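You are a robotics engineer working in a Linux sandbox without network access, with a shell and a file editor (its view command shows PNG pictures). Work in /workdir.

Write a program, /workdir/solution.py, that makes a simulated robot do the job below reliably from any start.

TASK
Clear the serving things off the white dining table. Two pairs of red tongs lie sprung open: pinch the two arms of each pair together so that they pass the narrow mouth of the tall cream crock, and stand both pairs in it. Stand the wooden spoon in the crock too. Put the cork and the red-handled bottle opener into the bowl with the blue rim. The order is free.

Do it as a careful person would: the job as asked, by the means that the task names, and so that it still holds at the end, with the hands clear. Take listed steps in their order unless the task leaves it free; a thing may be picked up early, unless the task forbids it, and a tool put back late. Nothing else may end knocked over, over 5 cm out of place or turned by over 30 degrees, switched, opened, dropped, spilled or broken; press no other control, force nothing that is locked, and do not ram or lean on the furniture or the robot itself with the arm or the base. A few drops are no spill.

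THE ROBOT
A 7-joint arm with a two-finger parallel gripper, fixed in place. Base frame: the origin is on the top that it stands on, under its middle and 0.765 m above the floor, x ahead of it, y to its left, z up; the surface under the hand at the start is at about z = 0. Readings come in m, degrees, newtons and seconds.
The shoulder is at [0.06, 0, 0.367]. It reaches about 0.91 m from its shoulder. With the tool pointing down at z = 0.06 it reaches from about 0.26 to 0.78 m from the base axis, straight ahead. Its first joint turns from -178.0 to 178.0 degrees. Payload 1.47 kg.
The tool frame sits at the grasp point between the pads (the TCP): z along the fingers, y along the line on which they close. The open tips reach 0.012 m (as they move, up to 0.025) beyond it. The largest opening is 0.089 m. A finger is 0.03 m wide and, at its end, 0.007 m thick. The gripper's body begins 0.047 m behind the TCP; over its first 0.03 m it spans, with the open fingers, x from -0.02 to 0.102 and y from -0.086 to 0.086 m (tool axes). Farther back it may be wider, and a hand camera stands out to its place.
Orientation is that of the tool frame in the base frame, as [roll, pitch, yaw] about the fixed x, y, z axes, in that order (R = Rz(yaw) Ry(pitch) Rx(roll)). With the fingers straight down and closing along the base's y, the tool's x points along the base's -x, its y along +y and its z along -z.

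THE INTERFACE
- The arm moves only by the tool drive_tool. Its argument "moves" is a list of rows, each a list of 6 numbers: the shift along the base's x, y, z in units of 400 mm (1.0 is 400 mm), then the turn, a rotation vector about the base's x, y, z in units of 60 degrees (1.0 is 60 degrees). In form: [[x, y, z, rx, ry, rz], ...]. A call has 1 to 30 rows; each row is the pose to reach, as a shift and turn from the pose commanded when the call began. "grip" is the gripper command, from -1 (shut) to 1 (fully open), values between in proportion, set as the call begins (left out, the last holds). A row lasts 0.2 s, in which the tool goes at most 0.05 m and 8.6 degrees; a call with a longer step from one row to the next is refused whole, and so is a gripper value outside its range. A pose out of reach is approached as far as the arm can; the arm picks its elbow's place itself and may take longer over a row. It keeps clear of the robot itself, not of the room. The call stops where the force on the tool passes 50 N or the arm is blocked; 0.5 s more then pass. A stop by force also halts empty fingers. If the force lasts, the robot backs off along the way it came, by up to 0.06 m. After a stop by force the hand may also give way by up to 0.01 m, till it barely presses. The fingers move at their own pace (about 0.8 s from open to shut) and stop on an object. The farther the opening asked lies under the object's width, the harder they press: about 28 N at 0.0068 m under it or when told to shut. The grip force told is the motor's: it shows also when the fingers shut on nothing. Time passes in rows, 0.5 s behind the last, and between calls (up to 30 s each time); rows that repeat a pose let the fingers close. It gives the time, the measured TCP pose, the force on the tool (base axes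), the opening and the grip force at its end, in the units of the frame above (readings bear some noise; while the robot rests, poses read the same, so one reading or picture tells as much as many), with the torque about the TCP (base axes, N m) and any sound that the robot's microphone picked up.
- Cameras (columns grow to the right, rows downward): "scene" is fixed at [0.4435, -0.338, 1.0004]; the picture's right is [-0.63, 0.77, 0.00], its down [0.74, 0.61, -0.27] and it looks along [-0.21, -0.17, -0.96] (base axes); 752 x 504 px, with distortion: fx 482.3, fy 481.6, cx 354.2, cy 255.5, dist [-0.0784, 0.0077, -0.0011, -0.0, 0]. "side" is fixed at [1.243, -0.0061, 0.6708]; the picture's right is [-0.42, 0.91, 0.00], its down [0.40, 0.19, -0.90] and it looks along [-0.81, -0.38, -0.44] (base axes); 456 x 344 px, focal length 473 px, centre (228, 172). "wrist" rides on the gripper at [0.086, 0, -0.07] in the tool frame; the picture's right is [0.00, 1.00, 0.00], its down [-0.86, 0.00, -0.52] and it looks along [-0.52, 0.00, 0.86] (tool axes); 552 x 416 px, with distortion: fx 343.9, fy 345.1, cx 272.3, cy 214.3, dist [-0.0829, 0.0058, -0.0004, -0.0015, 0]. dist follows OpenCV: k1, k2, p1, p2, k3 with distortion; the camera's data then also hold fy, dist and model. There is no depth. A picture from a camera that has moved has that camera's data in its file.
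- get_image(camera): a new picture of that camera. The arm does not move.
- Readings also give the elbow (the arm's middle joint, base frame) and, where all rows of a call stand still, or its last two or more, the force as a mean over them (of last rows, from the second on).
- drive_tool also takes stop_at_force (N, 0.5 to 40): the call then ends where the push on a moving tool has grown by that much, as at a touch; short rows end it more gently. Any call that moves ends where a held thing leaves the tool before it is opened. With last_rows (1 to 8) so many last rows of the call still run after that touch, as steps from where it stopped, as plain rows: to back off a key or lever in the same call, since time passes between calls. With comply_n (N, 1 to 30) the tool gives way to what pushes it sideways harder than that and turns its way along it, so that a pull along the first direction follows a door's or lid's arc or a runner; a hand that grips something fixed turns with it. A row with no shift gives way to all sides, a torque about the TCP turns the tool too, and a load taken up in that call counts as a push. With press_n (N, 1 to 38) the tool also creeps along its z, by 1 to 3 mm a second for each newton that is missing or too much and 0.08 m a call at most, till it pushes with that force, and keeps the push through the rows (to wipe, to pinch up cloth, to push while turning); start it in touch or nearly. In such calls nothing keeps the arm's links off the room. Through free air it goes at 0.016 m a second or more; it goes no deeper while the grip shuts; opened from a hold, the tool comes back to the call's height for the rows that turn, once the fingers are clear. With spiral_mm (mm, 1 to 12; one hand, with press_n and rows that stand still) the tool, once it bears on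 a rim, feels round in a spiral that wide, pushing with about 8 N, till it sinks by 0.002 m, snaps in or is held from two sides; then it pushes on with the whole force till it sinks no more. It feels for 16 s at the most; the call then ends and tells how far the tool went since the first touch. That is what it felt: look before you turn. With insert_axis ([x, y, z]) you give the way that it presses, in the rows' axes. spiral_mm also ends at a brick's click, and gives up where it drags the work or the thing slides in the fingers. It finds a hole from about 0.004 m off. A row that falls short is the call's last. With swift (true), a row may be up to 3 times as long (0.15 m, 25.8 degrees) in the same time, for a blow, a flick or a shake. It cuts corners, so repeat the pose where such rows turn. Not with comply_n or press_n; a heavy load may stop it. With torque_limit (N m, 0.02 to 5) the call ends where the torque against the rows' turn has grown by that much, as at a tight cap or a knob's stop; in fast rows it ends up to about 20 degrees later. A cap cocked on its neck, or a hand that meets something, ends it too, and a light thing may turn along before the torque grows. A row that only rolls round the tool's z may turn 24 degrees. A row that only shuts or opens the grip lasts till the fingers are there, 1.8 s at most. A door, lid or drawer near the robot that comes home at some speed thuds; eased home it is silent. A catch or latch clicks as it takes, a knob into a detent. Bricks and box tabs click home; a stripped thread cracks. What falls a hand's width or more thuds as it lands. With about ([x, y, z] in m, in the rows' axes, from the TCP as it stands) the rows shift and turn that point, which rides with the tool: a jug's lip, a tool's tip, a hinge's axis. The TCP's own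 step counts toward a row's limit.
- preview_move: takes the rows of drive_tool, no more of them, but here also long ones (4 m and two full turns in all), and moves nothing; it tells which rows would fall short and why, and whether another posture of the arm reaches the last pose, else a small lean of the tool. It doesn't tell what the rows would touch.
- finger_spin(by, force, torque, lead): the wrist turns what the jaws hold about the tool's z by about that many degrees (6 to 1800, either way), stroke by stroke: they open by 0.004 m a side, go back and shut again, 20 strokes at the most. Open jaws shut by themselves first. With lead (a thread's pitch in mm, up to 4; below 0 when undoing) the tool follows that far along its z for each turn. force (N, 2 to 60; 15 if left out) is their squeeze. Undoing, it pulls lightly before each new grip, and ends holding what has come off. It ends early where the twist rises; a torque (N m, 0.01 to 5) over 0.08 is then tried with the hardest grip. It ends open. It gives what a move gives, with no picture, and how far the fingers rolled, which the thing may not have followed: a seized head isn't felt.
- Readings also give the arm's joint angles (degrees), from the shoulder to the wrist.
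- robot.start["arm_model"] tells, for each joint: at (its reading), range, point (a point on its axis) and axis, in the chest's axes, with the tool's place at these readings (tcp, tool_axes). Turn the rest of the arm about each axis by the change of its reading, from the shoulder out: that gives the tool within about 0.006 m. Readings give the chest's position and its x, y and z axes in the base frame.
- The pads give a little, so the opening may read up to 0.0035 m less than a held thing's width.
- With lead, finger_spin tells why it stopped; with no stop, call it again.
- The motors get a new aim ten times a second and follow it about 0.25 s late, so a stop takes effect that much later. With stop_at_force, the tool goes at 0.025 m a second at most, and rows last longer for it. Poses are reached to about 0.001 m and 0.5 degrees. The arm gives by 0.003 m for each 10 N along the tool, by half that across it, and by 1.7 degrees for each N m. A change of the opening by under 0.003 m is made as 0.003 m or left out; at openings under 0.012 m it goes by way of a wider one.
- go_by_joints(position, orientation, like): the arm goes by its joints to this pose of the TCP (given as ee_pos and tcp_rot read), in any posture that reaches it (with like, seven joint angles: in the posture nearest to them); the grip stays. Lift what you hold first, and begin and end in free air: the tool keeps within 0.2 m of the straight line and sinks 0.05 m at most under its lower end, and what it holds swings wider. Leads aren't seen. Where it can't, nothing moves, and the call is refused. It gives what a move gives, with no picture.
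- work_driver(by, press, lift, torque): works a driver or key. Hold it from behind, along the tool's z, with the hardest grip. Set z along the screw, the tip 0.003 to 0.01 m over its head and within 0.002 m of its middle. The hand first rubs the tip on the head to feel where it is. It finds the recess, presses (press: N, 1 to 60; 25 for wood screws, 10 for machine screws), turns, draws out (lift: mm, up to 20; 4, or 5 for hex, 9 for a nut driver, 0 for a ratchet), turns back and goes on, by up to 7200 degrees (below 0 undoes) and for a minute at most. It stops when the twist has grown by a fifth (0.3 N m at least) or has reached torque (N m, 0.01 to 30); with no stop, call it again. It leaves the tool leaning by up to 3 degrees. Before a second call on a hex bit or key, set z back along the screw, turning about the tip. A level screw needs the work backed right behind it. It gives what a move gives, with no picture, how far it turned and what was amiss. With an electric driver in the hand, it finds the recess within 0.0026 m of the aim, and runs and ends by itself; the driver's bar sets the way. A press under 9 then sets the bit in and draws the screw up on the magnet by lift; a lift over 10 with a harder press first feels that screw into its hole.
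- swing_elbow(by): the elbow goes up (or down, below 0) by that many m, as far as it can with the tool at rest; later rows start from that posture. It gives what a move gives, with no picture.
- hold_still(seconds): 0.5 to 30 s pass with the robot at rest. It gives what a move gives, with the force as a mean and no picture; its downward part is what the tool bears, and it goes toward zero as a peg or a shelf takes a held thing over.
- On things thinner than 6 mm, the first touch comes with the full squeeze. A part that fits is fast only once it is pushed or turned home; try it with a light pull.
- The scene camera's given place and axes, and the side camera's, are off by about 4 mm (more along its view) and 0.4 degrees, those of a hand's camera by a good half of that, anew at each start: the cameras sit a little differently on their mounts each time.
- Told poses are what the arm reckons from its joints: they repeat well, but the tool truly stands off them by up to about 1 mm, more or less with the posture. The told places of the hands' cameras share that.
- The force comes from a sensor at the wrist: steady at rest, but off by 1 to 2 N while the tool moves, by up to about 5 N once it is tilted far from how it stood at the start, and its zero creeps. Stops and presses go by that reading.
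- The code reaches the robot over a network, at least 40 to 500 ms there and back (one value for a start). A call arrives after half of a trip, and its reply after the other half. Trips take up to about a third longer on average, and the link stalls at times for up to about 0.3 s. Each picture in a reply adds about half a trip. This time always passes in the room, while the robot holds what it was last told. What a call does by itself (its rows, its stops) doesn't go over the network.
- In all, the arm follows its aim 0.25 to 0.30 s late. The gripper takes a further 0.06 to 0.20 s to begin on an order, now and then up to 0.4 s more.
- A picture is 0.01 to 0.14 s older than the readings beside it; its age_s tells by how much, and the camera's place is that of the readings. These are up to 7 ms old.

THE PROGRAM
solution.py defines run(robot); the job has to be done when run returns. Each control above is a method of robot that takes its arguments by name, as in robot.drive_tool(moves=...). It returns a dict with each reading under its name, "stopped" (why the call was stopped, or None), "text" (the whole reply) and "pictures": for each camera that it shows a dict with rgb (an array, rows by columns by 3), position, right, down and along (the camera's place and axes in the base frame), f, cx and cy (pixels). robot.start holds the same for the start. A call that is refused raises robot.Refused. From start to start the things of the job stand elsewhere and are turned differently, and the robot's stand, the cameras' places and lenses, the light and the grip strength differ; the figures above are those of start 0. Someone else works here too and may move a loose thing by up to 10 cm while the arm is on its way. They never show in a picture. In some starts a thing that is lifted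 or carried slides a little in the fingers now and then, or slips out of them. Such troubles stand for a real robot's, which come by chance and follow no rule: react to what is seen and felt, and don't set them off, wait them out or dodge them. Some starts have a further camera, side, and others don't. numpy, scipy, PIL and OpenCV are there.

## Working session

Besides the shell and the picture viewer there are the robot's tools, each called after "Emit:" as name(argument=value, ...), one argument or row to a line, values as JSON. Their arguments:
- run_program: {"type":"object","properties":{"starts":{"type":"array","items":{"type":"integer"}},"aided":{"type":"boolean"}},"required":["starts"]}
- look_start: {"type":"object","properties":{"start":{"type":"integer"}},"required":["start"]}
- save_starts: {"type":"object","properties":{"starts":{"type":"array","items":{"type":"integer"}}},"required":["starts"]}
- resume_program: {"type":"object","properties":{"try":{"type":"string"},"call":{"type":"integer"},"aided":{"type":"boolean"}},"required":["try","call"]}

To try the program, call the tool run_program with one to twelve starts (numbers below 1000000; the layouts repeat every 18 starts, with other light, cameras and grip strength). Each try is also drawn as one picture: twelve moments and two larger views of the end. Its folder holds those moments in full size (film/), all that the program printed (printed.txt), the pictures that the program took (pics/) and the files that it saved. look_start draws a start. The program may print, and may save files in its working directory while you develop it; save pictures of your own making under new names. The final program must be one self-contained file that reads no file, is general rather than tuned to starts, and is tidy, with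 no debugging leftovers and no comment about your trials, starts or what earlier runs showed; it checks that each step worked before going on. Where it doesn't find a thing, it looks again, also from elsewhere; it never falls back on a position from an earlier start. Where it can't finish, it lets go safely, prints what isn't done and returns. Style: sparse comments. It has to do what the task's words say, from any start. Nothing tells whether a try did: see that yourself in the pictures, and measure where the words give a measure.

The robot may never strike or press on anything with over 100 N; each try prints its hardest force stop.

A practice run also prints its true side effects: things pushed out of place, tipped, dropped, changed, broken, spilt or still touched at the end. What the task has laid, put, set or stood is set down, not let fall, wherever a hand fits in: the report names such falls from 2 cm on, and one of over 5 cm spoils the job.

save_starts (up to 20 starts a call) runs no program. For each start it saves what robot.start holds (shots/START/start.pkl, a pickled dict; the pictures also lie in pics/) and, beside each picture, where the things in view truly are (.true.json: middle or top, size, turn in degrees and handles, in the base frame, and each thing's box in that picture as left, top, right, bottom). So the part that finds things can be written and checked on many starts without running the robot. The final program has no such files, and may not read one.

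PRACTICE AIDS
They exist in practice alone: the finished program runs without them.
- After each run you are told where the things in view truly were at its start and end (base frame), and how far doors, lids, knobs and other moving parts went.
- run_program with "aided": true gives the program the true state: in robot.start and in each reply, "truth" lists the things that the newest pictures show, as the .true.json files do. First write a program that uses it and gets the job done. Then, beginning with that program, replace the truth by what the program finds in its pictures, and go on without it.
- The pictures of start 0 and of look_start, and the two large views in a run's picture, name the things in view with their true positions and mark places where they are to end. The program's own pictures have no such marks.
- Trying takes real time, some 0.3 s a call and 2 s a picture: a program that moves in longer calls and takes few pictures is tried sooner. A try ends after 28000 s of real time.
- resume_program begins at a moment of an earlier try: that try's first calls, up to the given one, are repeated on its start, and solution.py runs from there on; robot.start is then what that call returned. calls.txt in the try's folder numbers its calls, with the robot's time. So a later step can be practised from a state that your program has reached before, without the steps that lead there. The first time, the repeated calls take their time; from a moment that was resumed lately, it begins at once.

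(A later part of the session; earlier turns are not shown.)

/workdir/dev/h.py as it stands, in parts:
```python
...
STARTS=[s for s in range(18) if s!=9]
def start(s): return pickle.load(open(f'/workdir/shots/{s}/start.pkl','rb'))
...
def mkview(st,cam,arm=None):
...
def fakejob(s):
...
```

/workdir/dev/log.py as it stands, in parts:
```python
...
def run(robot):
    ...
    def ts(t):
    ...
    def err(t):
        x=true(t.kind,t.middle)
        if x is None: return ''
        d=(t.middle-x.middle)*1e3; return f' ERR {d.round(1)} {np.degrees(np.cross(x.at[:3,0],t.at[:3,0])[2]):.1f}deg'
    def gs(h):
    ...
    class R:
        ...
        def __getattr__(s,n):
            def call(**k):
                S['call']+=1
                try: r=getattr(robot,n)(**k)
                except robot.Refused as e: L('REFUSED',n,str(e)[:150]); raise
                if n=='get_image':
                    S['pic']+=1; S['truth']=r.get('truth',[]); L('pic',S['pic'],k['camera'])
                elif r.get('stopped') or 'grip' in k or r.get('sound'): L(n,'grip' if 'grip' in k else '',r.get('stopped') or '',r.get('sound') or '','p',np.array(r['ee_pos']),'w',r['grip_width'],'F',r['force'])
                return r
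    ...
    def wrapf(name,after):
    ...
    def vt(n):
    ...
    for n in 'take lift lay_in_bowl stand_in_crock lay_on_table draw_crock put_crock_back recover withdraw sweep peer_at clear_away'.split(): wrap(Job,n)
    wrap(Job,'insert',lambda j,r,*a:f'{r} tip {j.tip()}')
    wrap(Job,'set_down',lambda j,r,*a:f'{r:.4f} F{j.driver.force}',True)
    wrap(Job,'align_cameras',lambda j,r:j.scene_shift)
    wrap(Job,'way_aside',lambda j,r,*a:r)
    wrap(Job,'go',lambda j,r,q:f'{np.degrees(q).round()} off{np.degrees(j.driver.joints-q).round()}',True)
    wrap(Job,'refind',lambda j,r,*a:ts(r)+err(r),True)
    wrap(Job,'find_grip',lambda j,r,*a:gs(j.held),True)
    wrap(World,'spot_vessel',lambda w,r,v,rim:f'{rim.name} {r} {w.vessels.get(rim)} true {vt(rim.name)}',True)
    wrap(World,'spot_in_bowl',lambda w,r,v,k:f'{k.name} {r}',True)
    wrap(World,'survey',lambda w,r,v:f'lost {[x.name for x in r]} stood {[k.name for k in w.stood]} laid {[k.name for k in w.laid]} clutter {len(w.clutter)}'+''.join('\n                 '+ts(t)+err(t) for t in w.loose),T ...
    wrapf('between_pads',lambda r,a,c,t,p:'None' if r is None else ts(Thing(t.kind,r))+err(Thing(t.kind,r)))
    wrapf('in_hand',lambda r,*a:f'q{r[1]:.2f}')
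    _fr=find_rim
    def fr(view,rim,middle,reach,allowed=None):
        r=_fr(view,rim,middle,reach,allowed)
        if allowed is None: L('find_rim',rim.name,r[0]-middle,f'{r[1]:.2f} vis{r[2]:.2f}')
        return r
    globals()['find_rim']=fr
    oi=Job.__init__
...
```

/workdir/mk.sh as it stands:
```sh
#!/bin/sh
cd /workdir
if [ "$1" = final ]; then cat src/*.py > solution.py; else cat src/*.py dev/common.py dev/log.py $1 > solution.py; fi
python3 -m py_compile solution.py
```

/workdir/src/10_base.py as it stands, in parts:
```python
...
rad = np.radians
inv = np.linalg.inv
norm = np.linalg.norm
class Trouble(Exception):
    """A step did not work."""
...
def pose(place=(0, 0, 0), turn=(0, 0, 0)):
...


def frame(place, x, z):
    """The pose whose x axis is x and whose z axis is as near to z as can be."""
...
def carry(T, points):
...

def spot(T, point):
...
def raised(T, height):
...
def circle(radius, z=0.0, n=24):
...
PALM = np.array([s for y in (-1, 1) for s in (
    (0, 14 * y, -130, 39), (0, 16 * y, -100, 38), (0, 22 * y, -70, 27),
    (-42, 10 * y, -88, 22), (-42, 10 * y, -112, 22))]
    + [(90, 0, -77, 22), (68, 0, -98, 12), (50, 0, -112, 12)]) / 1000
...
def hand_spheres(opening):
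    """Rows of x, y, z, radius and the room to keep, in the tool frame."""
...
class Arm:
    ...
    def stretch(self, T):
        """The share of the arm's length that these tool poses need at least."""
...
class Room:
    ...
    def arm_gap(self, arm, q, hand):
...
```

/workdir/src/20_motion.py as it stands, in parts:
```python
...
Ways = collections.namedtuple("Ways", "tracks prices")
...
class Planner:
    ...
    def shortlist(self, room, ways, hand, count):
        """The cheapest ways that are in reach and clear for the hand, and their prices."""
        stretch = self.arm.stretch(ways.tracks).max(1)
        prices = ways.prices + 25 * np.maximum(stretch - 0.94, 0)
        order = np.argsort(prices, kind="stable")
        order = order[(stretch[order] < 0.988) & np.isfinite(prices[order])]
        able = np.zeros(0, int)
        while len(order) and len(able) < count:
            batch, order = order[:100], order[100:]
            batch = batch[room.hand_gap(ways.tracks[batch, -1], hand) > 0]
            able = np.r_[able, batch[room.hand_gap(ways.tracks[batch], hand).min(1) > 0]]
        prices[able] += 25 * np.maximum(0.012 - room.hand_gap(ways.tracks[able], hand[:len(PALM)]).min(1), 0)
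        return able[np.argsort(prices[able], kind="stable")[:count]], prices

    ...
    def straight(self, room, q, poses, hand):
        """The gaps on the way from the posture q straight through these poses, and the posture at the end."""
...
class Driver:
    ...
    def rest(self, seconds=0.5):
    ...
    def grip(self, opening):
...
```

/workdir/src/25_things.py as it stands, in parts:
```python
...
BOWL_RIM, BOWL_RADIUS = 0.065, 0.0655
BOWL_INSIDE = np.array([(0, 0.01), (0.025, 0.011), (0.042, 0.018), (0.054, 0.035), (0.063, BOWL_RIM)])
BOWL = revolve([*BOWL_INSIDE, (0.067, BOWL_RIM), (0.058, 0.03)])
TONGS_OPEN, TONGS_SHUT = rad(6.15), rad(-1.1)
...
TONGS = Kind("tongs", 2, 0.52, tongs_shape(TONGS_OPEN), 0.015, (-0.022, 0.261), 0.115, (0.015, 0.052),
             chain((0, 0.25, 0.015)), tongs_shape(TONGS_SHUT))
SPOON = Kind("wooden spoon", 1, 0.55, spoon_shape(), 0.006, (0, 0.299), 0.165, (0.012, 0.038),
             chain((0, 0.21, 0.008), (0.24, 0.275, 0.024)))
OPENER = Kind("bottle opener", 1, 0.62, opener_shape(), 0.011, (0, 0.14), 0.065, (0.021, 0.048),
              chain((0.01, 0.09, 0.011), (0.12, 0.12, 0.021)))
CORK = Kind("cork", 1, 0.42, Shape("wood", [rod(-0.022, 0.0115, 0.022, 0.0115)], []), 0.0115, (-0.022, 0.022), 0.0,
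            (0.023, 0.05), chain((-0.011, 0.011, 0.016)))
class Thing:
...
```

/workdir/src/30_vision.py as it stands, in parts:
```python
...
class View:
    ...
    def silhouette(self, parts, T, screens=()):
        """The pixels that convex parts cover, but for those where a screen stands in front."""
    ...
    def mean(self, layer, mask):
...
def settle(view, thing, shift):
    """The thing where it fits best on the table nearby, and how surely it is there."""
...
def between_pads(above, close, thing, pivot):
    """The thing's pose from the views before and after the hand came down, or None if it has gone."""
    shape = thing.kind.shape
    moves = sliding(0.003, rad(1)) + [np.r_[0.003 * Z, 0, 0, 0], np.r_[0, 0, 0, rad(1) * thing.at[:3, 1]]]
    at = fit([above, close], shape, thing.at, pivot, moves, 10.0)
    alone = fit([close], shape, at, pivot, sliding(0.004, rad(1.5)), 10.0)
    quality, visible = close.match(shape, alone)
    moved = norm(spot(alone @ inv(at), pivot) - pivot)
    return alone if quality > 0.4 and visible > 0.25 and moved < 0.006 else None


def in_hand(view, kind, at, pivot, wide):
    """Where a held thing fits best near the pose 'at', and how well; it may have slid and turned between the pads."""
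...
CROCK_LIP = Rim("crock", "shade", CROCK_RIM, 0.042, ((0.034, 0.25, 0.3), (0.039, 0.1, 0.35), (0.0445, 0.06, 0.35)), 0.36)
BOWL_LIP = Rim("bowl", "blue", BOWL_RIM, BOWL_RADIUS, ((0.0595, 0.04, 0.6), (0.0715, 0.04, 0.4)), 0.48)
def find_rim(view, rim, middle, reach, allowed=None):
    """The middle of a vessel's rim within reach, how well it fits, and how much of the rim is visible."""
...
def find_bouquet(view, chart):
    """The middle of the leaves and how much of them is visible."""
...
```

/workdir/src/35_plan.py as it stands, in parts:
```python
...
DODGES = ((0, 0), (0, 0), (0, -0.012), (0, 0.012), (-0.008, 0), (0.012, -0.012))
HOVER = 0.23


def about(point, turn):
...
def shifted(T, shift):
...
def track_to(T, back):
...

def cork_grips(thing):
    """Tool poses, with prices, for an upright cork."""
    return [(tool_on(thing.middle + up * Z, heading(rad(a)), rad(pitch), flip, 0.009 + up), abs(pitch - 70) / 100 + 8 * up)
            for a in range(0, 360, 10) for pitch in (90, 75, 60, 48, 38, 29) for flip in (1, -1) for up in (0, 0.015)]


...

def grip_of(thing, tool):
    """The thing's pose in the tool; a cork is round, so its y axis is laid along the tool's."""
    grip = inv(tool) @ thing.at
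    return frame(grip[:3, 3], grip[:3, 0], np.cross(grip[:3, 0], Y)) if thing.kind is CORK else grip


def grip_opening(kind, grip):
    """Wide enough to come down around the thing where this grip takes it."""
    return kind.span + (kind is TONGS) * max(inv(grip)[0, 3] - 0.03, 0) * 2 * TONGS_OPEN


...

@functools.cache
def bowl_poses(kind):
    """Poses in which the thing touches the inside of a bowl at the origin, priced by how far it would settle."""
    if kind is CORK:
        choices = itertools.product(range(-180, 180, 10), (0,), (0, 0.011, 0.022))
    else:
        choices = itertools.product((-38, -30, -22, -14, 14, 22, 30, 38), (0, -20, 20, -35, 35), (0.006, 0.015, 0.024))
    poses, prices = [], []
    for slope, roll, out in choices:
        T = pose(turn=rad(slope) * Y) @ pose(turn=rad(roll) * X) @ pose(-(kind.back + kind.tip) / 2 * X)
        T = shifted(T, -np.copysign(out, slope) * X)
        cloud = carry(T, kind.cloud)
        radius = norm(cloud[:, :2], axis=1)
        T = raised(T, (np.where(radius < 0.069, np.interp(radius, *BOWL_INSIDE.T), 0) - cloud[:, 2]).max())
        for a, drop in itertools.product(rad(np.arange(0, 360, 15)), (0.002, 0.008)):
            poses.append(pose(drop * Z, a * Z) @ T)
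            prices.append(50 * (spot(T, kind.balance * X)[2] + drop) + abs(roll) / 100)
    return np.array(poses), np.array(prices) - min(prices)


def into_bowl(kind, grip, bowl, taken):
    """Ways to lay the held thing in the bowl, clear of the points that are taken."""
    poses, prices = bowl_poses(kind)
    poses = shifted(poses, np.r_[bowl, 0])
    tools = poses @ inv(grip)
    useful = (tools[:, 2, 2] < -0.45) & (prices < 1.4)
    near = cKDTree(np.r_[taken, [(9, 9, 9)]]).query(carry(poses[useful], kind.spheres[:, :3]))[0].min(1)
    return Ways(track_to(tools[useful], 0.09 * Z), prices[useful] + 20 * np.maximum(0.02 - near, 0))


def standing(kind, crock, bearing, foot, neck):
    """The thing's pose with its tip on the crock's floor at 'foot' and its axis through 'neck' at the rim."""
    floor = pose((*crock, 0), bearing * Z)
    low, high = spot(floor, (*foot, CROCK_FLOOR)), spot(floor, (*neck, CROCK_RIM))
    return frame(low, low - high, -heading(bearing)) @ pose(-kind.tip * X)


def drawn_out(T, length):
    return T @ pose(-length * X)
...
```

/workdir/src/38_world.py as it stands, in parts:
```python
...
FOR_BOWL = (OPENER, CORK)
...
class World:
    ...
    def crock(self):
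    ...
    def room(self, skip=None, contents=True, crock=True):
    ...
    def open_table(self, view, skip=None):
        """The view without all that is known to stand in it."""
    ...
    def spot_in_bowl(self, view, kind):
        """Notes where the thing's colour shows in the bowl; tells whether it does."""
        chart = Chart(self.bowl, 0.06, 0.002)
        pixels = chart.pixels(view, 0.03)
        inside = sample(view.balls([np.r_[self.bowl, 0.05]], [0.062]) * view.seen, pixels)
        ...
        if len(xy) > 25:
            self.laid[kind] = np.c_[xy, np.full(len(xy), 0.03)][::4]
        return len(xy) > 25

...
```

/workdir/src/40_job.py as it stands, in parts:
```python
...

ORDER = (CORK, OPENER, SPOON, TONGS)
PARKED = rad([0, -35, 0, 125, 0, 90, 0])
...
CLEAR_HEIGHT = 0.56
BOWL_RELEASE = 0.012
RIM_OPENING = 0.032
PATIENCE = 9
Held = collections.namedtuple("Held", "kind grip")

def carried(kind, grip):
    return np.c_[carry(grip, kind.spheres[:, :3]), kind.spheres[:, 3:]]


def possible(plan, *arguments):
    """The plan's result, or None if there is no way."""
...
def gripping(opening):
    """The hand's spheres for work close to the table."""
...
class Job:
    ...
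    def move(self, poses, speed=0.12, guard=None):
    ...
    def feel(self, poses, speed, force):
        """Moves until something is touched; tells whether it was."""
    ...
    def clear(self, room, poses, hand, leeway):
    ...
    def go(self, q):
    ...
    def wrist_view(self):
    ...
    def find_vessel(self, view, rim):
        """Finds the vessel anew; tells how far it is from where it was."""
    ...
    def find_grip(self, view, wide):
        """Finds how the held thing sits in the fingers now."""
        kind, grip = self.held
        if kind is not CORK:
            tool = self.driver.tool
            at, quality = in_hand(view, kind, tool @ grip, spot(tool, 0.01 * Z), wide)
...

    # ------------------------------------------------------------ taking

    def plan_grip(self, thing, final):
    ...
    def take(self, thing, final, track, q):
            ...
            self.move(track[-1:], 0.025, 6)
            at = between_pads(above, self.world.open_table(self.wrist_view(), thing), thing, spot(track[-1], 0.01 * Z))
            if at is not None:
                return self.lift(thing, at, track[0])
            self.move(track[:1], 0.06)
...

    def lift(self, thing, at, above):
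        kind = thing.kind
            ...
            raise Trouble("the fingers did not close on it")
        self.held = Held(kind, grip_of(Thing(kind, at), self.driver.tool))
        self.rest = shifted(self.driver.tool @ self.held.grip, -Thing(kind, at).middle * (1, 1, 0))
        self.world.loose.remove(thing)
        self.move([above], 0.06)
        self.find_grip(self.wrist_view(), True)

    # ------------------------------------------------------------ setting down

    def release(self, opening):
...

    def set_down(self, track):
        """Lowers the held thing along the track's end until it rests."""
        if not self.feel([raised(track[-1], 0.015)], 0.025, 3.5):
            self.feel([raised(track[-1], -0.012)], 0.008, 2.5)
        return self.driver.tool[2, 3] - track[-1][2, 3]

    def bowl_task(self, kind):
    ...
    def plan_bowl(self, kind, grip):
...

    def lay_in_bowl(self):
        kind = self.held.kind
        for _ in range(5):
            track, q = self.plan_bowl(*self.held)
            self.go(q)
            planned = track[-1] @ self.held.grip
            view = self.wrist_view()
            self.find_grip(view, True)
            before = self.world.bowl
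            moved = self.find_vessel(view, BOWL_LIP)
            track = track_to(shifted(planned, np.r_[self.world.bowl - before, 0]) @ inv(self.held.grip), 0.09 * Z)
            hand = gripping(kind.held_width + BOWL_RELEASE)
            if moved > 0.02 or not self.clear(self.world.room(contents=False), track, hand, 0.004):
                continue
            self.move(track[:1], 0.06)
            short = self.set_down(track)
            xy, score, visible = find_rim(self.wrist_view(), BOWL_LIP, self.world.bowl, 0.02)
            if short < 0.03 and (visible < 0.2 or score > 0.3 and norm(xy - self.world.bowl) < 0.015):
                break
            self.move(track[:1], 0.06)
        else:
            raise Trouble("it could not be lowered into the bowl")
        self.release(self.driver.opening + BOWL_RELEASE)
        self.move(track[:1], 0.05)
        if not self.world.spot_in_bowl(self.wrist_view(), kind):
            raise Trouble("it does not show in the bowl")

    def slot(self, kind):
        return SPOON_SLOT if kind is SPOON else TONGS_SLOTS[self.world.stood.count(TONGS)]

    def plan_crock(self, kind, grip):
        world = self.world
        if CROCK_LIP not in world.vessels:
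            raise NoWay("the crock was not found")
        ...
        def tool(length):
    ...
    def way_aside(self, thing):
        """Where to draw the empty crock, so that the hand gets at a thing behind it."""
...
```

View /workdir/v/a.png

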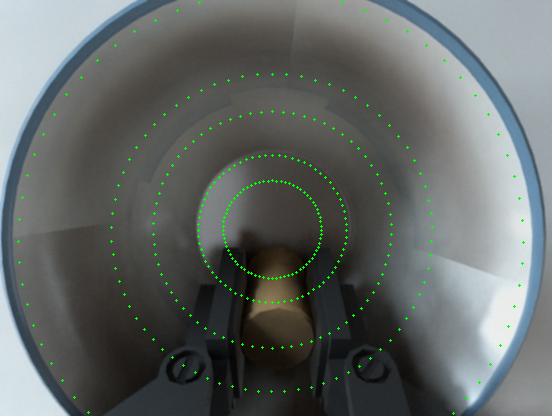

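```bash
cd /workdir && python3 - <<'EOF'
p='src/25_things.py'; s=open(p).read()
s=s.replace("BOWL_INSIDE = np.array([(0, 0.01), (0.025, 0.011), (0.042, 0.018), (0.054, 0.035), (0.063, BOWL_RIM)])","BOWL_INSIDE = np.array([(0, 0.007), (0.03, 0.007), (0.044, 0.016), (0.054, 0.028), (0.059, 0.042), (0.063, BOWL_RIM)])")
s=s.replace("(0.067, BOWL_RIM), (0.058, 0.03)])","(0.068, BOWL_RIM), (0.062, 0.03)])")
open(p,'w').write(s)

p='src/35_plan.py'; s=open(p).read()
a=s.index('@functools.cache'); b=s.index('def standing')
s=s[:a]+'''@functools.cache
def bowl_poses(kind):
    """Poses in which the thing touches the inside of a bowl at the origin, priced by how far it would settle.

    The opener is longer than the bowl is wide, so it goes in slantwise with one end on the bottom."""
    if kind is CORK:
        places = [(0, 0), *circle(0.018, 0, 6)[:, :2], *circle(0.033, 0, 12)[:, :2]]
        choices = itertools.product(range(-180, 180, 15), (0,), places)
    else:
        choices = [(side * slope, roll, (-side * out, 0)) for side, slope, roll, out in itertools.product(
            (1, -1), (27, 33, 39, 46), (0, -20, 20, -35, 35), (0.018, 0.027, 0.036))]
    poses, prices = [], []
    for slope, roll, place in choices:
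        T = pose((*place, 0), rad(slope) * Y) @ pose(turn=rad(roll) * X) @ pose(-(kind.back + kind.tip) / 2 * X)
        cloud = carry(T, kind.cloud)
        radius = norm(cloud[:, :2], axis=1)
        T = raised(T, (np.where(radius < 0.069, np.interp(radius, *BOWL_INSIDE.T), 0) - cloud[:, 2]).max())
        for a, drop in itertools.product(rad(np.arange(0, 360, 15)), (0.002, 0.01)):
            poses.append(pose(drop * Z, a * Z) @ T)
            prices.append(50 * (spot(T, kind.balance * X)[2] + drop) + abs(roll) / 100)
    return np.array(poses), np.array(prices) - min(prices)


def into_bowl(kind, grip, bowl, taken):
    """Ways to lay the held thing in the bowl, clear of the points in it that are taken."""
    poses, prices = bowl_poses(kind)
    useful = (poses[:, 2, :3] @ grip[2, :3] < -0.45) & (prices < 1.6)
    poses, prices = poses[useful], prices[useful]
    tools = poses @ inv(grip)
    if len(taken):
        tips = hand_spheres(kind.held_width + BOWL_RELEASE)[len(PALM):]
        spheres = np.r_[carried(kind, grip), tips[tips[:, 3] < 0.005]]
        near = cKDTree(taken[:, :2]).query(carry(tools, spheres[:, :3])[..., :2], distance_upper_bound=0.03)[0]
        prices = prices + 40 * np.maximum(spheres[:, 3] + 0.003 - near, 0).max(1)
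    return Ways(track_to(shifted(tools, np.r_[bowl, 0]), 0.09 * Z), prices)


'''+s[b:]
s=s.replace("HOVER = 0.23\n","HOVER = 0.23\nBOWL_RELEASE = 0.01\n")
s=s.replace('''def cork_grips(thing):''','''def carried(kind, grip):
    return np.c_[carry(grip, kind.spheres[:, :3]), kind.spheres[:, 3:]]


def cork_grips(thing):''')
open(p,'w').write(s)

p='src/40_job.py'; s=open(p).read()
s=s.replace("BOWL_RELEASE = 0.012\n","")
s=s.replace('''def carried(kind, grip):
    return np.c_[carry(grip, kind.spheres[:, :3]), kind.spheres[:, 3:]]


''','')
s=s.replace("ORDER = (CORK, OPENER, SPOON, TONGS)","ORDER = (OPENER, CORK, SPOON, TONGS)")
s=s.replace("        if kind is not CORK:\n            tool = self.driver.tool","        if kind not in FOR_BOWL:\n            tool = self.driver.tool")
open(p,'w').write(s)

p='src/38_world.py'; s=open(p).read()
s=s.replace("self.laid[kind] = np.c_[xy, np.full(len(xy), 0.03)][::4]","self.laid.setdefault(kind, np.c_[xy - self.bowl, np.full(len(xy), 0.03)][::4])")
open(p,'w').write(s)
p='src/20_motion.py'; s=open(p).read()
s=s.replace("25 * np.maximum(stretch - 0.94, 0)","400 * np.maximum(stretch - 0.93, 0) ** 2")
open(p,'w').write(s)
EOF
cat > /tmp/f.py <<'EOF'
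exec(open('/workdir/dev/h.py').read())
for s in (list(map(int,sys.argv[1:])) or STARTS):
    j=fakejob(s); w=j.world; print(s,end=' '); home=w.crock
    for k in (OPENER,CORK,SPOON,TONGS,TONGS)[:int(os.environ.get('N',5))]:
      for _ in range(2):
        t0=time.time(); ok=False
        for final,t in itertools.product((True,False),[t for t in w.loose if t.kind is k]):
            try: tr,q=j.plan_grip(t,final)
            except NoWay: continue
            g=grip_of(t,tr[-1]); gi=inv(g); ok=True; w.loose.remove(t)
            print(f'| {k.name[:3]}{"" if final else " RESTAGE"} x{gi[0,3]*1e3:.0f} d{np.degrees(np.arcsin(-tr[-1][2,2])):.0f}{"^v"[int(tr[-1][2,0]<0)]} r{j.arm.stretch(tr).max():.2f} g{w.room().arm_gap(j.arm,j.planner.straight(w.room(),q,tr,gripping(.05))[1],hand_spheres(.05)[:10])*1e3:.0f}',end=' ')
            if final and k in(CORK,OPENER):
                tr,q=j.plan_bowl(k,g); at=tr[-1]@g; c=carry(at,k.cloud)-(*w.bowl,0); near=cKDTree(np.concatenate([[(9,9,9)],*w.laid.values()])).query(c)[0].min(); w.laid[k]=c
                print(f'b{np.degrees(np.arcsin(-tr[-1][2,2])):.0f}{"^v"[int(tr[-1][2,0]<0)]} s{np.degrees(np.arcsin(at[2,0])):.0f} z{spot(at,k.balance*X)[2]*1e3:.0f} low{c[:,2].min()*1e3:.0f} r{j.arm.stretch(tr).max():.2f}',f'near{near*1e3:.0f}' if near<1 else '',end=' ')
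            elif final:
                tr,q=j.plan_crock(k,g); b=np.arctan2(*(tr[3]-tr[2])[1::-1,3]); j.bearing=j.bearing if w.stood else b; w.stood.append(k); print(f'c{np.degrees(b-np.arctan2(w.crock[1],w.crock[0]-.06)):.0f}',end=' ')
            if time.time()-t0>3: print(f'{time.time()-t0:.0f}s',end=' ')
            break
        if ok: w.vessels[CROCK_LIP]=home; break
        try: sh=j.way_aside(t); w.vessels[CROCK_LIP]=w.crock+sh; print('| DRAW',sh.round(3),f'{time.time()-t0:.0f}s',end=' ')
        except NoWay: print('|',k.name,'NONE',end=' '); break
    print(flush=True)
EOF
(N=2 python3 /tmp/f.py 0 1 2 3 5 6 8 > /tmp/o1 &  N=2 python3 /tmp/f.py 10 11 12 14 15 16 17 > /tmp/o2; wait); cat /tmp/o1 /tmp/o2
```

```text
0 | bot x31 d67^ r0.87 g4 b48^ s27 z54 low19 r0.93  9s | cor x31 d48^ r0.93 g26 b48^ s90 z40 low18 r0.93 near0 5s 
1 | bot x35 d75v r0.88 g1 b54^ s-33 z61 low9 r0.91  9s | cor x31 d60^ r0.58 g50 b60^ s90 z40 low18 r0.90 near5 6s 
2 | bot x31 d67^ r0.87 g4 b48^ s27 z54 low19 r0.93  9s | DRAW [0.04  0.069] 4s | cor x27 d29^ r0.97 g17 b29^ s90 z48 low26 r0.93 near3 4s 
3 | bot x35 d75v r0.81 g8 b48v s27 z59 low24 r0.93  11s | cor x15 d75^ r0.70 g39 b60^ s75 z42 low17 r0.91 near7 5s 
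5 | bot x50 d75^ r0.80 g10 b48^ s27 z59 low24 r0.88  10s | cor x16 d60v r0.59 g26 b60v snan z40 low18 r0.89 near12 4s 
6 | bot x35 d75v r0.88 g1 b54^ s-33 z61 low9 r0.91  8s | DRAW [-0.058 -0.016] 5s | cor x31 d48^ r0.96 g34 b48^ s90 z40 low18 r0.85 near4 4s 
8 | bot x31 d67^ r0.87 g4 b48^ s27 z54 low19 r0.93  8s | cor x31 d48^ r0.71 g39 b48^ s90 z40 low18 r0.93 near0 6s 
10 | bot x50 d75^ r0.80 g10 b48^ s27 z59 low24 r0.88  13s | cor x30 d75^ r0.65 g50 b60^ s75 z33 low9 r0.90 near1 6s 
11 | bot x35 d75v r0.88 g1 b54^ s-33 z61 low9 r0.91  9s | cor x31 d60v r0.82 g28 b60v snan z31 low9 r0.92 near1 4s 
12 | bot x35 d75v r0.88 g1 b54^ s-33 z61 low9 r0.91  10s | cor x31 d60v r0.91 g20 b60v snan z40 low18 r0.88 near6 3s 
14 | bot x50 d75^ r0.80 g10 b48^ s27 z59 low24 r0.88  11s | cor x30 d75^ r0.64 g49 b60^ s75 z33 low9 r0.90 near1 5s 
15 | bot x50 d75^ r0.80 g10 b48^ s27 z51 low16 r0.88  11s | cor x30 d75^ r0.91 g34 b60^ s75 z33 low9 r0.88 near1 4s 
16 | bot x35 d75^ r0.88 g2 b48^ s27 z59 low24 r0.93  9s | cor x31 d60^ r0.65 g50 b60^ s90 z31 low9 r0.91 near1 5s 
17 | bot x35 d75v r0.88 g1 b54^ s-33 z61 low9 r0.91  8s | cor x31 d60^ r0.71 g33 b60^ s90 z40 low18 r0.90 near5 4s /tmp/f.py:14: RuntimeWarning: invalid value encountered in arcsin
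  print(f'b{np.degrees(np.arcsin(-tr[-1][2,2])):.0f}{"^v"[int(tr[-1][2,0]<0)]} s{np.degrees(np.arcsin(at[2,0])):.0f} z{spot(at,k.balance*X)[2]*1e3:.0f} low{c[:,2].min()*1e3:.0f} r{j.arm.stretch(tr).max():.2f}',f'near{near*1e3:.0f}' if near<1 else '',end=' ')
/tmp/f.py:14: RuntimeWarning: invalid value encountered in arcsin
  print(f'b{np.degrees(np.arcsin(-tr[-1][2,2])):.0f}{"^v"[int(tr[-1][2,0]<0)]} s{np.degrees(np.arcsin(at[2,0])):.0f} z{spot(at,k.balance*X)[2]*1e3:.0f} low{c[:,2].min()*1e3:.0f} r{j.arm.stretch(tr).max():.2f}',f'near{near*1e3:.0f}' if near<1 else '',end=' ')
```

```bash
cd /workdir && python3 - <<'EOF'
p='src/35_plan.py'; s=open(p).read()
a=s.index('def grip_of'); b=s.index('def grip_opening')
s=s[:a]+'''def grip_of(thing, tool):
    """The thing's pose in the tool once the pads have centred it; a cork's y axis is laid along the tool's."""
    grip = inv(tool) @ thing.at
    along = grip[:3, 0] * (1, 0, 1)
    return frame(grip[:3, 3] * (1, 0, 1), along, np.cross(along, Y) if thing.kind is CORK else grip[:3, 2])


'''+s[b:]
open(p,'w').write(s)

p='src/30_vision.py'; s=open(p).read()
s=s.replace('''    """The thing's pose from the views before and after the hand came down, or None if it has gone."""''','''    """Whether the thing still lies where it did before the hand came down."""''')
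s=s.replace("    return alone if quality > 0.4 and visible > 0.25 and moved < 0.006 else None","    return quality > 0.4 and visible > 0.25 and moved < 0.006")
open(p,'w').write(s)

p='src/40_job.py'; s=open(p).read()
s=s.replace('''            at = between_pads(above, self.world.open_table(self.wrist_view(), thing), thing, spot(track[-1], 0.01 * Z))
            if at is not None:
                return self.lift(thing, at, track[0])''','''            if between_pads(above, self.world.open_table(self.wrist_view(), thing), thing, spot(track[-1], 0.01 * Z)):
                return self.lift(thing, track[0])''')
s=s.replace("def lift(self, thing, at, above):","def lift(self, thing, above):")
s=s.replace("grip_of(Thing(kind, at), self.driver.tool)","grip_of(thing, self.driver.tool)")
s=s.replace("-Thing(kind, at).middle * (1, 1, 0))","-thing.middle * (1, 1, 0))")
s=s.replace('''        self.move([above], 0.06)
        self.find_grip(self.wrist_view(), True)
''','''        self.move([above], 0.06)
        if kind not in FOR_BOWL:
            self.find_grip(self.wrist_view(), True)
''')
a=s.index('        kind, grip = self.held\n        if kind not in FOR_BOWL:'); b=s.index('    # ------------------------------------------------------------ taking')
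s=s[:a]+'''        (kind, grip), tool = self.held, self.driver.tool
        at, quality = in_hand(view, kind, tool @ grip, spot(tool, 0.01 * Z), wide)
        if quality > 0.35:
            self.held = Held(kind, inv(tool) @ at)
        elif not wide:
            self.find_grip(view, True)
        else:
            raise Trouble("it has turned too far in the fingers")

'''+s[b:]
s=s.replace('''    def set_down(self, track):
        """Lowers the held thing along the track's end until it rests."""
        if not self.feel([raised(track[-1], 0.015)], 0.025, 3.5):
            self.feel([raised(track[-1], -0.012)], 0.008, 2.5)
        return self.driver.tool[2, 3] - track[-1][2, 3]
''','''    def set_down(self, tool, beyond):
        """Lowers the held thing to this pose of the tool or a little beyond; tells how far short it came to rest."""
        if not self.feel([raised(tool, 0.012)], 0.025, 3.5):
            self.feel([raised(tool, -beyond)], 0.008, 2.5)
        return self.driver.tool[2, 3] - tool[2, 3]
''')
s=s.replace("self.set_down(track)\n        self.release(opening)","self.set_down(track[-1], 0.015)\n        self.release(opening)")
a=s.index('    def lay_in_bowl'); b=s.index('    def slot(')
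s=s[:a]+'''    def lay_in_bowl(self):
        kind, world = self.held.kind, self.world
        for _ in range(5):
            track, q = self.plan_bowl(*self.held)
            self.go(q)
            planned = world.bowl
            moved = self.find_vessel(self.wrist_view(), BOWL_LIP)
            track = shifted(track, np.r_[world.bowl - planned, 0])
            hand = gripping(kind.held_width + BOWL_RELEASE)
            if moved > 0.02 or not self.clear(world.room(contents=False), track, hand, 0.004):
                continue
            self.move(track[:1], 0.06)
            if self.set_down(track[-1], 0.003) < (0.025 if kind is CORK else 0.012) and self.over_bowl():
                break
            self.move(track[:1], 0.06)
        else:
            raise Trouble("it could not be lowered into the bowl")
        cloud = carry(self.driver.tool @ self.held.grip, kind.cloud) - (*world.bowl, 0)
        self.release(self.driver.opening + BOWL_RELEASE)
        self.move(track[:1], 0.05)
        if not world.spot_in_bowl(self.wrist_view(), kind):
            raise Trouble("it does not show in the bowl")
        world.laid[kind] = cloud

    def over_bowl(self):
        """Whether the bowl is still under the hand, as far as the hand's camera can tell from here."""
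        view = self.wrist_view()
        xy, score, visible = find_rim(view, BOWL_LIP, self.world.bowl, 0.02)
        if view.place[2] < BOWL_RIM + 0.03 or visible < 0.2:
            return view.mean("blue", view.silhouette([BOWL + (*self.world.bowl, 0)], np.eye(4))) > 0.03
        return score > 0.3 and norm(xy - self.world.bowl) < 0.012

'''+s[b:]
open(p,'w').write(s)
p='dev/log.py'; s=open(p).read()
s=s.replace("wrapf('between_pads',lambda r,a,c,t,p:'None' if r is None else ts(Thing(t.kind,r))+err(Thing(t.kind,r)))","wrapf('between_pads',lambda r,a,c,t,p:str(r)+err(t))")
s=s.replace("r.get('stopped') or '',r.get('sound')","(r.get('stopped') or '')[:40],r.get('sound')")
s=s.replace("""+''.join('\\n                 '+ts(t)+err(t) for t in w.loose),True)""","""+''.join(f' | {t.kind.name[:3]}'+err(t) for t in w.loose),True)""")
s=s.replace("return f' ERR {d.round(1)} {np.degrees(np.cross(x.at[:3,0],t.at[:3,0])[2]):.1f}deg'","return f' e({d[0]:.0f},{d[1]:.0f},{np.degrees(np.cross(x.at[:3,0],t.at[:3,0])[2]):.0f}d)'")
s=s.replace("f'{rim.name} {r} {w.vessels.get(rim)} true {vt(rim.name)}'","f'{rim.name} {r} '+(f'e{((w.vessels[rim]-vt(rim.name))*1e3).round()}' if rim in w.vessels and vt(rim.name) is not None else str(w.vessels.get(rim)))")
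open(p,'w').write(s)
EOF
cat > lg.sh <<'EOF'
#!/bin/sh
# key lines of a log
grep -v -E ' pic [0-9]|spot_in_bowl|-> go |peer_at|align_cam|clear_away|  lift | take |lay_in_bowl$|stand_in_crock$|  insert |in_hand q0.[6-9]|between_pads True|spot_vessel (crock|bowl) True e\[ ?-?[0-4]\. +-?[0-4]\.\]|drive_tool grip|survey|drive_tool  stopped' /workdir/runs/$1/log.txt | sed 's/  */ /g' | cut -c1-140
EOF
chmod +x lg.sh; ./mk.sh
cat > /tmp/g.py <<'EOF'
exec(open('/workdir/dev/h.py').read())
for s in STARTS:
    st=start(s); v=mkview(st,'scene'); w=World(v); print(s,((w.bouquet-world(s)[3])*1e3).round(), round(float(find_bouquet(v,w.chart)[1]),2),end=' | ')
EOF
python3 /tmp/g.py
```

```text
0 [-14.  14.] 0.34 | 1 [-21.   7.] 1.0 | 2 [-7.  7.] 0.83 | 3 [-10.   0.] 1.0 | 4 [-6.  2.] 1.0 | 5 [-4.  4.] 0.6 | 6 [-42.   4.] 0.0 | 7 [-3. 11.] 0.63 | 8 [4. 6.] 0.0 | 10 [-8.  2.] 1.0 | 11 [-1. 15.] 0.5 | 12 [-13.  11.] 0.33 | 13 [-4. 12.] 1.0 | 14 [-2.  1.] 0.96 | 15 [-5.  3.] 1.0 | 16 [-4. 21.] 1.0 | 17 [-1.  3.] 1.0 | 
```

Emit:
run_program(
  starts=[2,6,13,15],
  aided=true,
)

```text
start 2: the program ran to its end; ended at 434 s after 216 calls; force stops 0; side effects: none; picture: runs/012_start2/film.png
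truly, at the start (base frame, m): wine cork middle [0.462, -0.721, 0.022], turned 51.0 degrees; breakfast bowl middle [0.219, -0.813, 0.033], turned 135.0 degrees; bottle opener middle [0.064, -0.601, 0.012], turned 135.0 degrees; wooden spoon middle [0.219, -0.615, 0.008], turned -135.0 degrees; crock top [0.402, -0.581, 0.005], turned 55.0 degrees; tongs middle [0.446, -0.381, 0.013], turned -135.0 degrees; tongs middle [0.318, -0.339, 0.015], turned -135.0 degrees; tied bouquet middle [0.028, -0.368, 0.214], turned 135.0 degrees; glass vase middle [0.028, -0.368, 0.118], turned 135.0 degrees
truly, at the end (base frame, m): wine cork middle [0.233, -0.791, 0.029], turned -51.0 degrees; breakfast bowl middle [0.221, -0.807, 0.033], turned 127.0 degrees; bottle opener middle [0.246, -0.807, 0.054], turned -169.0 degrees; wooden spoon middle [0.423, -0.597, 0.151], turned 152.0 degrees; tongs middle [0.397, -0.573, 0.159], turned 86.0 degrees; tongs middle [0.399, -0.594, 0.142], turned 127.0 degrees; tied bouquet middle [0.028, -0.368, 0.214], turned 135.0 degrees
truly, parts that move: remote channel button slides from 0 (shut) to 2 (open) mm: -0 at the start, -0 to -0 on the way, -0 at the end; remote power button slides from 0 (shut) to 2 (open) mm: -0 at the start, -0 to -0 on the way, -0 at the end
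All done.

start 6: the program ran to its end; ended at 456 s after 223 calls; force stops 0; side effects: none; picture: runs/012_start6/film.png
truly, at the start (base frame, m): wine cork middle [0.445, -0.711, 0.022], turned 71.0 degrees; breakfast bowl middle [0.184, -0.778, 0.033], turned 135.0 degrees; bottle opener middle [0.028, -0.566, 0.012], turned 135.0 degrees; wooden spoon middle [0.184, -0.58, 0.008], turned -135.0 degrees; crock top [0.354, -0.636, 0.005], turned 135.0 degrees; tongs middle [0.434, -0.514, 0.015], turned 135.0 degrees; tongs middle [0.283, -0.304, 0.015], turned -135.0 degrees; tied bouquet middle [-0.006, -0.335, 0.214], turned 141.0 degrees; glass vase middle [-0.007, -0.332, 0.118], turned 135.0 degrees; utensil crock middle [0.354, -0.636, 0.101], turned 135.0 degrees
truly, at the end (base frame, m): wine cork middle [0.181, -0.754, 0.032], turned 102.0 degrees; breakfast bowl middle [0.184, -0.778, 0.033], turned 135.0 degrees; bottle opener middle [0.16, -0.776, 0.053], turned -15.0 degrees; wooden spoon middle [0.362, -0.657, 0.152], turned 126.0 degrees; tongs middle [0.332, -0.625, 0.156], turned -126.0 degrees; tongs middle [0.342, -0.648, 0.14], turned -73.0 degrees; tied bouquet middle [-0.007, -0.333, 0.214], turned 141.0 degrees; glass vase middle [-0.007, -0.332, 0.118], turned 135.0 degrees
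truly, parts that move: remote channel button slides from 0 (shut) to 2 (open) mm: -0 at the start, -0 to -0 on the way, -0 at the end; remote power button slides from 0 (shut) to 2 (open) mm: -0 at the start, -0 to -0 on the way, -0 at the end
wooden spoon: it slipped out of the fingers
All done.

start 13: the program ran to its end; ended at 349 s after 151 calls; force stops 0; side effects: none; picture: runs/012_start13/film.png
truly, at the start (base frame, m): wine cork middle [0.399, -0.542, 0.022], turned 76.0 degrees; breakfast bowl middle [0.184, -0.778, 0.033], turned 135.0 degrees; bottle opener middle [0.028, -0.566, 0.012], turned 135.0 degrees; wooden spoon middle [0.184, -0.58, 0.008], turned -135.0 degrees; crock top [0.437, -0.648, 0.005], turned -53.0 degrees; tongs middle [0.41, -0.346, 0.013], turned -135.0 degrees; tongs middle [0.283, -0.304, 0.015], turned -135.0 degrees; television remote middle [0.587, -0.488, 0.009], turned -160.0 degrees; remote channel button middle [0.594, -0.507, 0.022], slid to -0.0 (shut 0.0, open 0.002)
truly, at the end (base frame, m): wine cork middle [0.166, -0.769, 0.029], turned 105.0 degrees; breakfast bowl middle [0.184, -0.778, 0.033], turned 135.0 degrees; bottle opener middle [0.171, -0.799, 0.05], turned -127.0 degrees; wooden spoon middle [0.458, -0.661, 0.153], turned -178.0 degrees; crock top [0.437, -0.648, 0.005], turned -52.0 degrees; tongs middle [0.419, -0.629, 0.153], turned 7.0 degrees; tongs middle [0.424, -0.654, 0.14], turned 109.0 degrees
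truly, parts that move: remote channel button slides from 0 (shut) to 2 (open) mm: -0 at the start, -0 to -0 on the way, -0 at the end; remote power button slides from 0 (shut) to 2 (open) mm: -0 at the start, -0 to -0 on the way, -0 at the end
All done.

start 15: the program ran to its end; ended at 599 s after 316 calls; force stops 0; side effects: none; picture: runs/012_start15/film.png
truly, at the start (base frame, m): wine cork middle [0.489, -0.571, 0.022], turned -121.0 degrees; breakfast bowl middle [0.148, -0.742, 0.033], turned 135.0 degrees; bottle opener middle [-0.007, -0.53, 0.012], turned 135.0 degrees; wooden spoon middle [0.148, -0.544, 0.008], turned -135.0 degrees; crock top [0.339, -0.535, 0.005], turned 109.0 degrees; tongs middle [0.375, -0.311, 0.013], turned -135.0 degrees; tongs middle [0.198, -0.309, 0.015], turned 47.0 degrees; utensil crock middle [0.339, -0.535, 0.101], turned 109.0 degrees; tied bouquet middle [-0.042, -0.297, 0.214], turned 135.0 degrees; television remote middle [0.552, -0.453, 0.009], turned -160.0 degrees; remote channel button middle [0.558, -0.471, 0.022], slid to -0.0 (shut 0.0, open 0.002)
truly, at the end (base frame, m): wine cork middle [0.131, -0.751, 0.029], turned -164.0 degrees; breakfast bowl middle [0.149, -0.744, 0.033], turned 134.0 degrees; bottle opener middle [0.162, -0.775, 0.053], turned -79.0 degrees; wooden spoon middle [0.361, -0.539, 0.151], turned -137.0 degrees; tongs middle [0.325, -0.543, 0.14], turned 122.0 degrees; tongs middle [0.322, -0.516, 0.156], turned -33.0 degrees; tied bouquet middle [-0.042, -0.297, 0.214], turned 135.0 degrees
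truly, parts that move: remote channel button slides from 0 (shut) to 2 (open) mm: -0 at the start, -0 to -0 on the way, -0 at the end; remote power button slides from 0 (shut) to 2 (open) mm: -0 at the start, -0 to -0 on the way, -0 at the end
solution.py:1747: RuntimeWarning: invalid value encountered in arcsin
  a=t.at; return f'{t.kind.name[:5]}@{t.middle.round(4)} yaw{np.degrees(np.arctan2(a[1,0],a[0,0])):.1f} el{np.degrees(np.arcsin(a[2,0])):.1f}'
cork: it could not be lowered into the bowl
tongs: it could not be lowered into the crock
All done.
```

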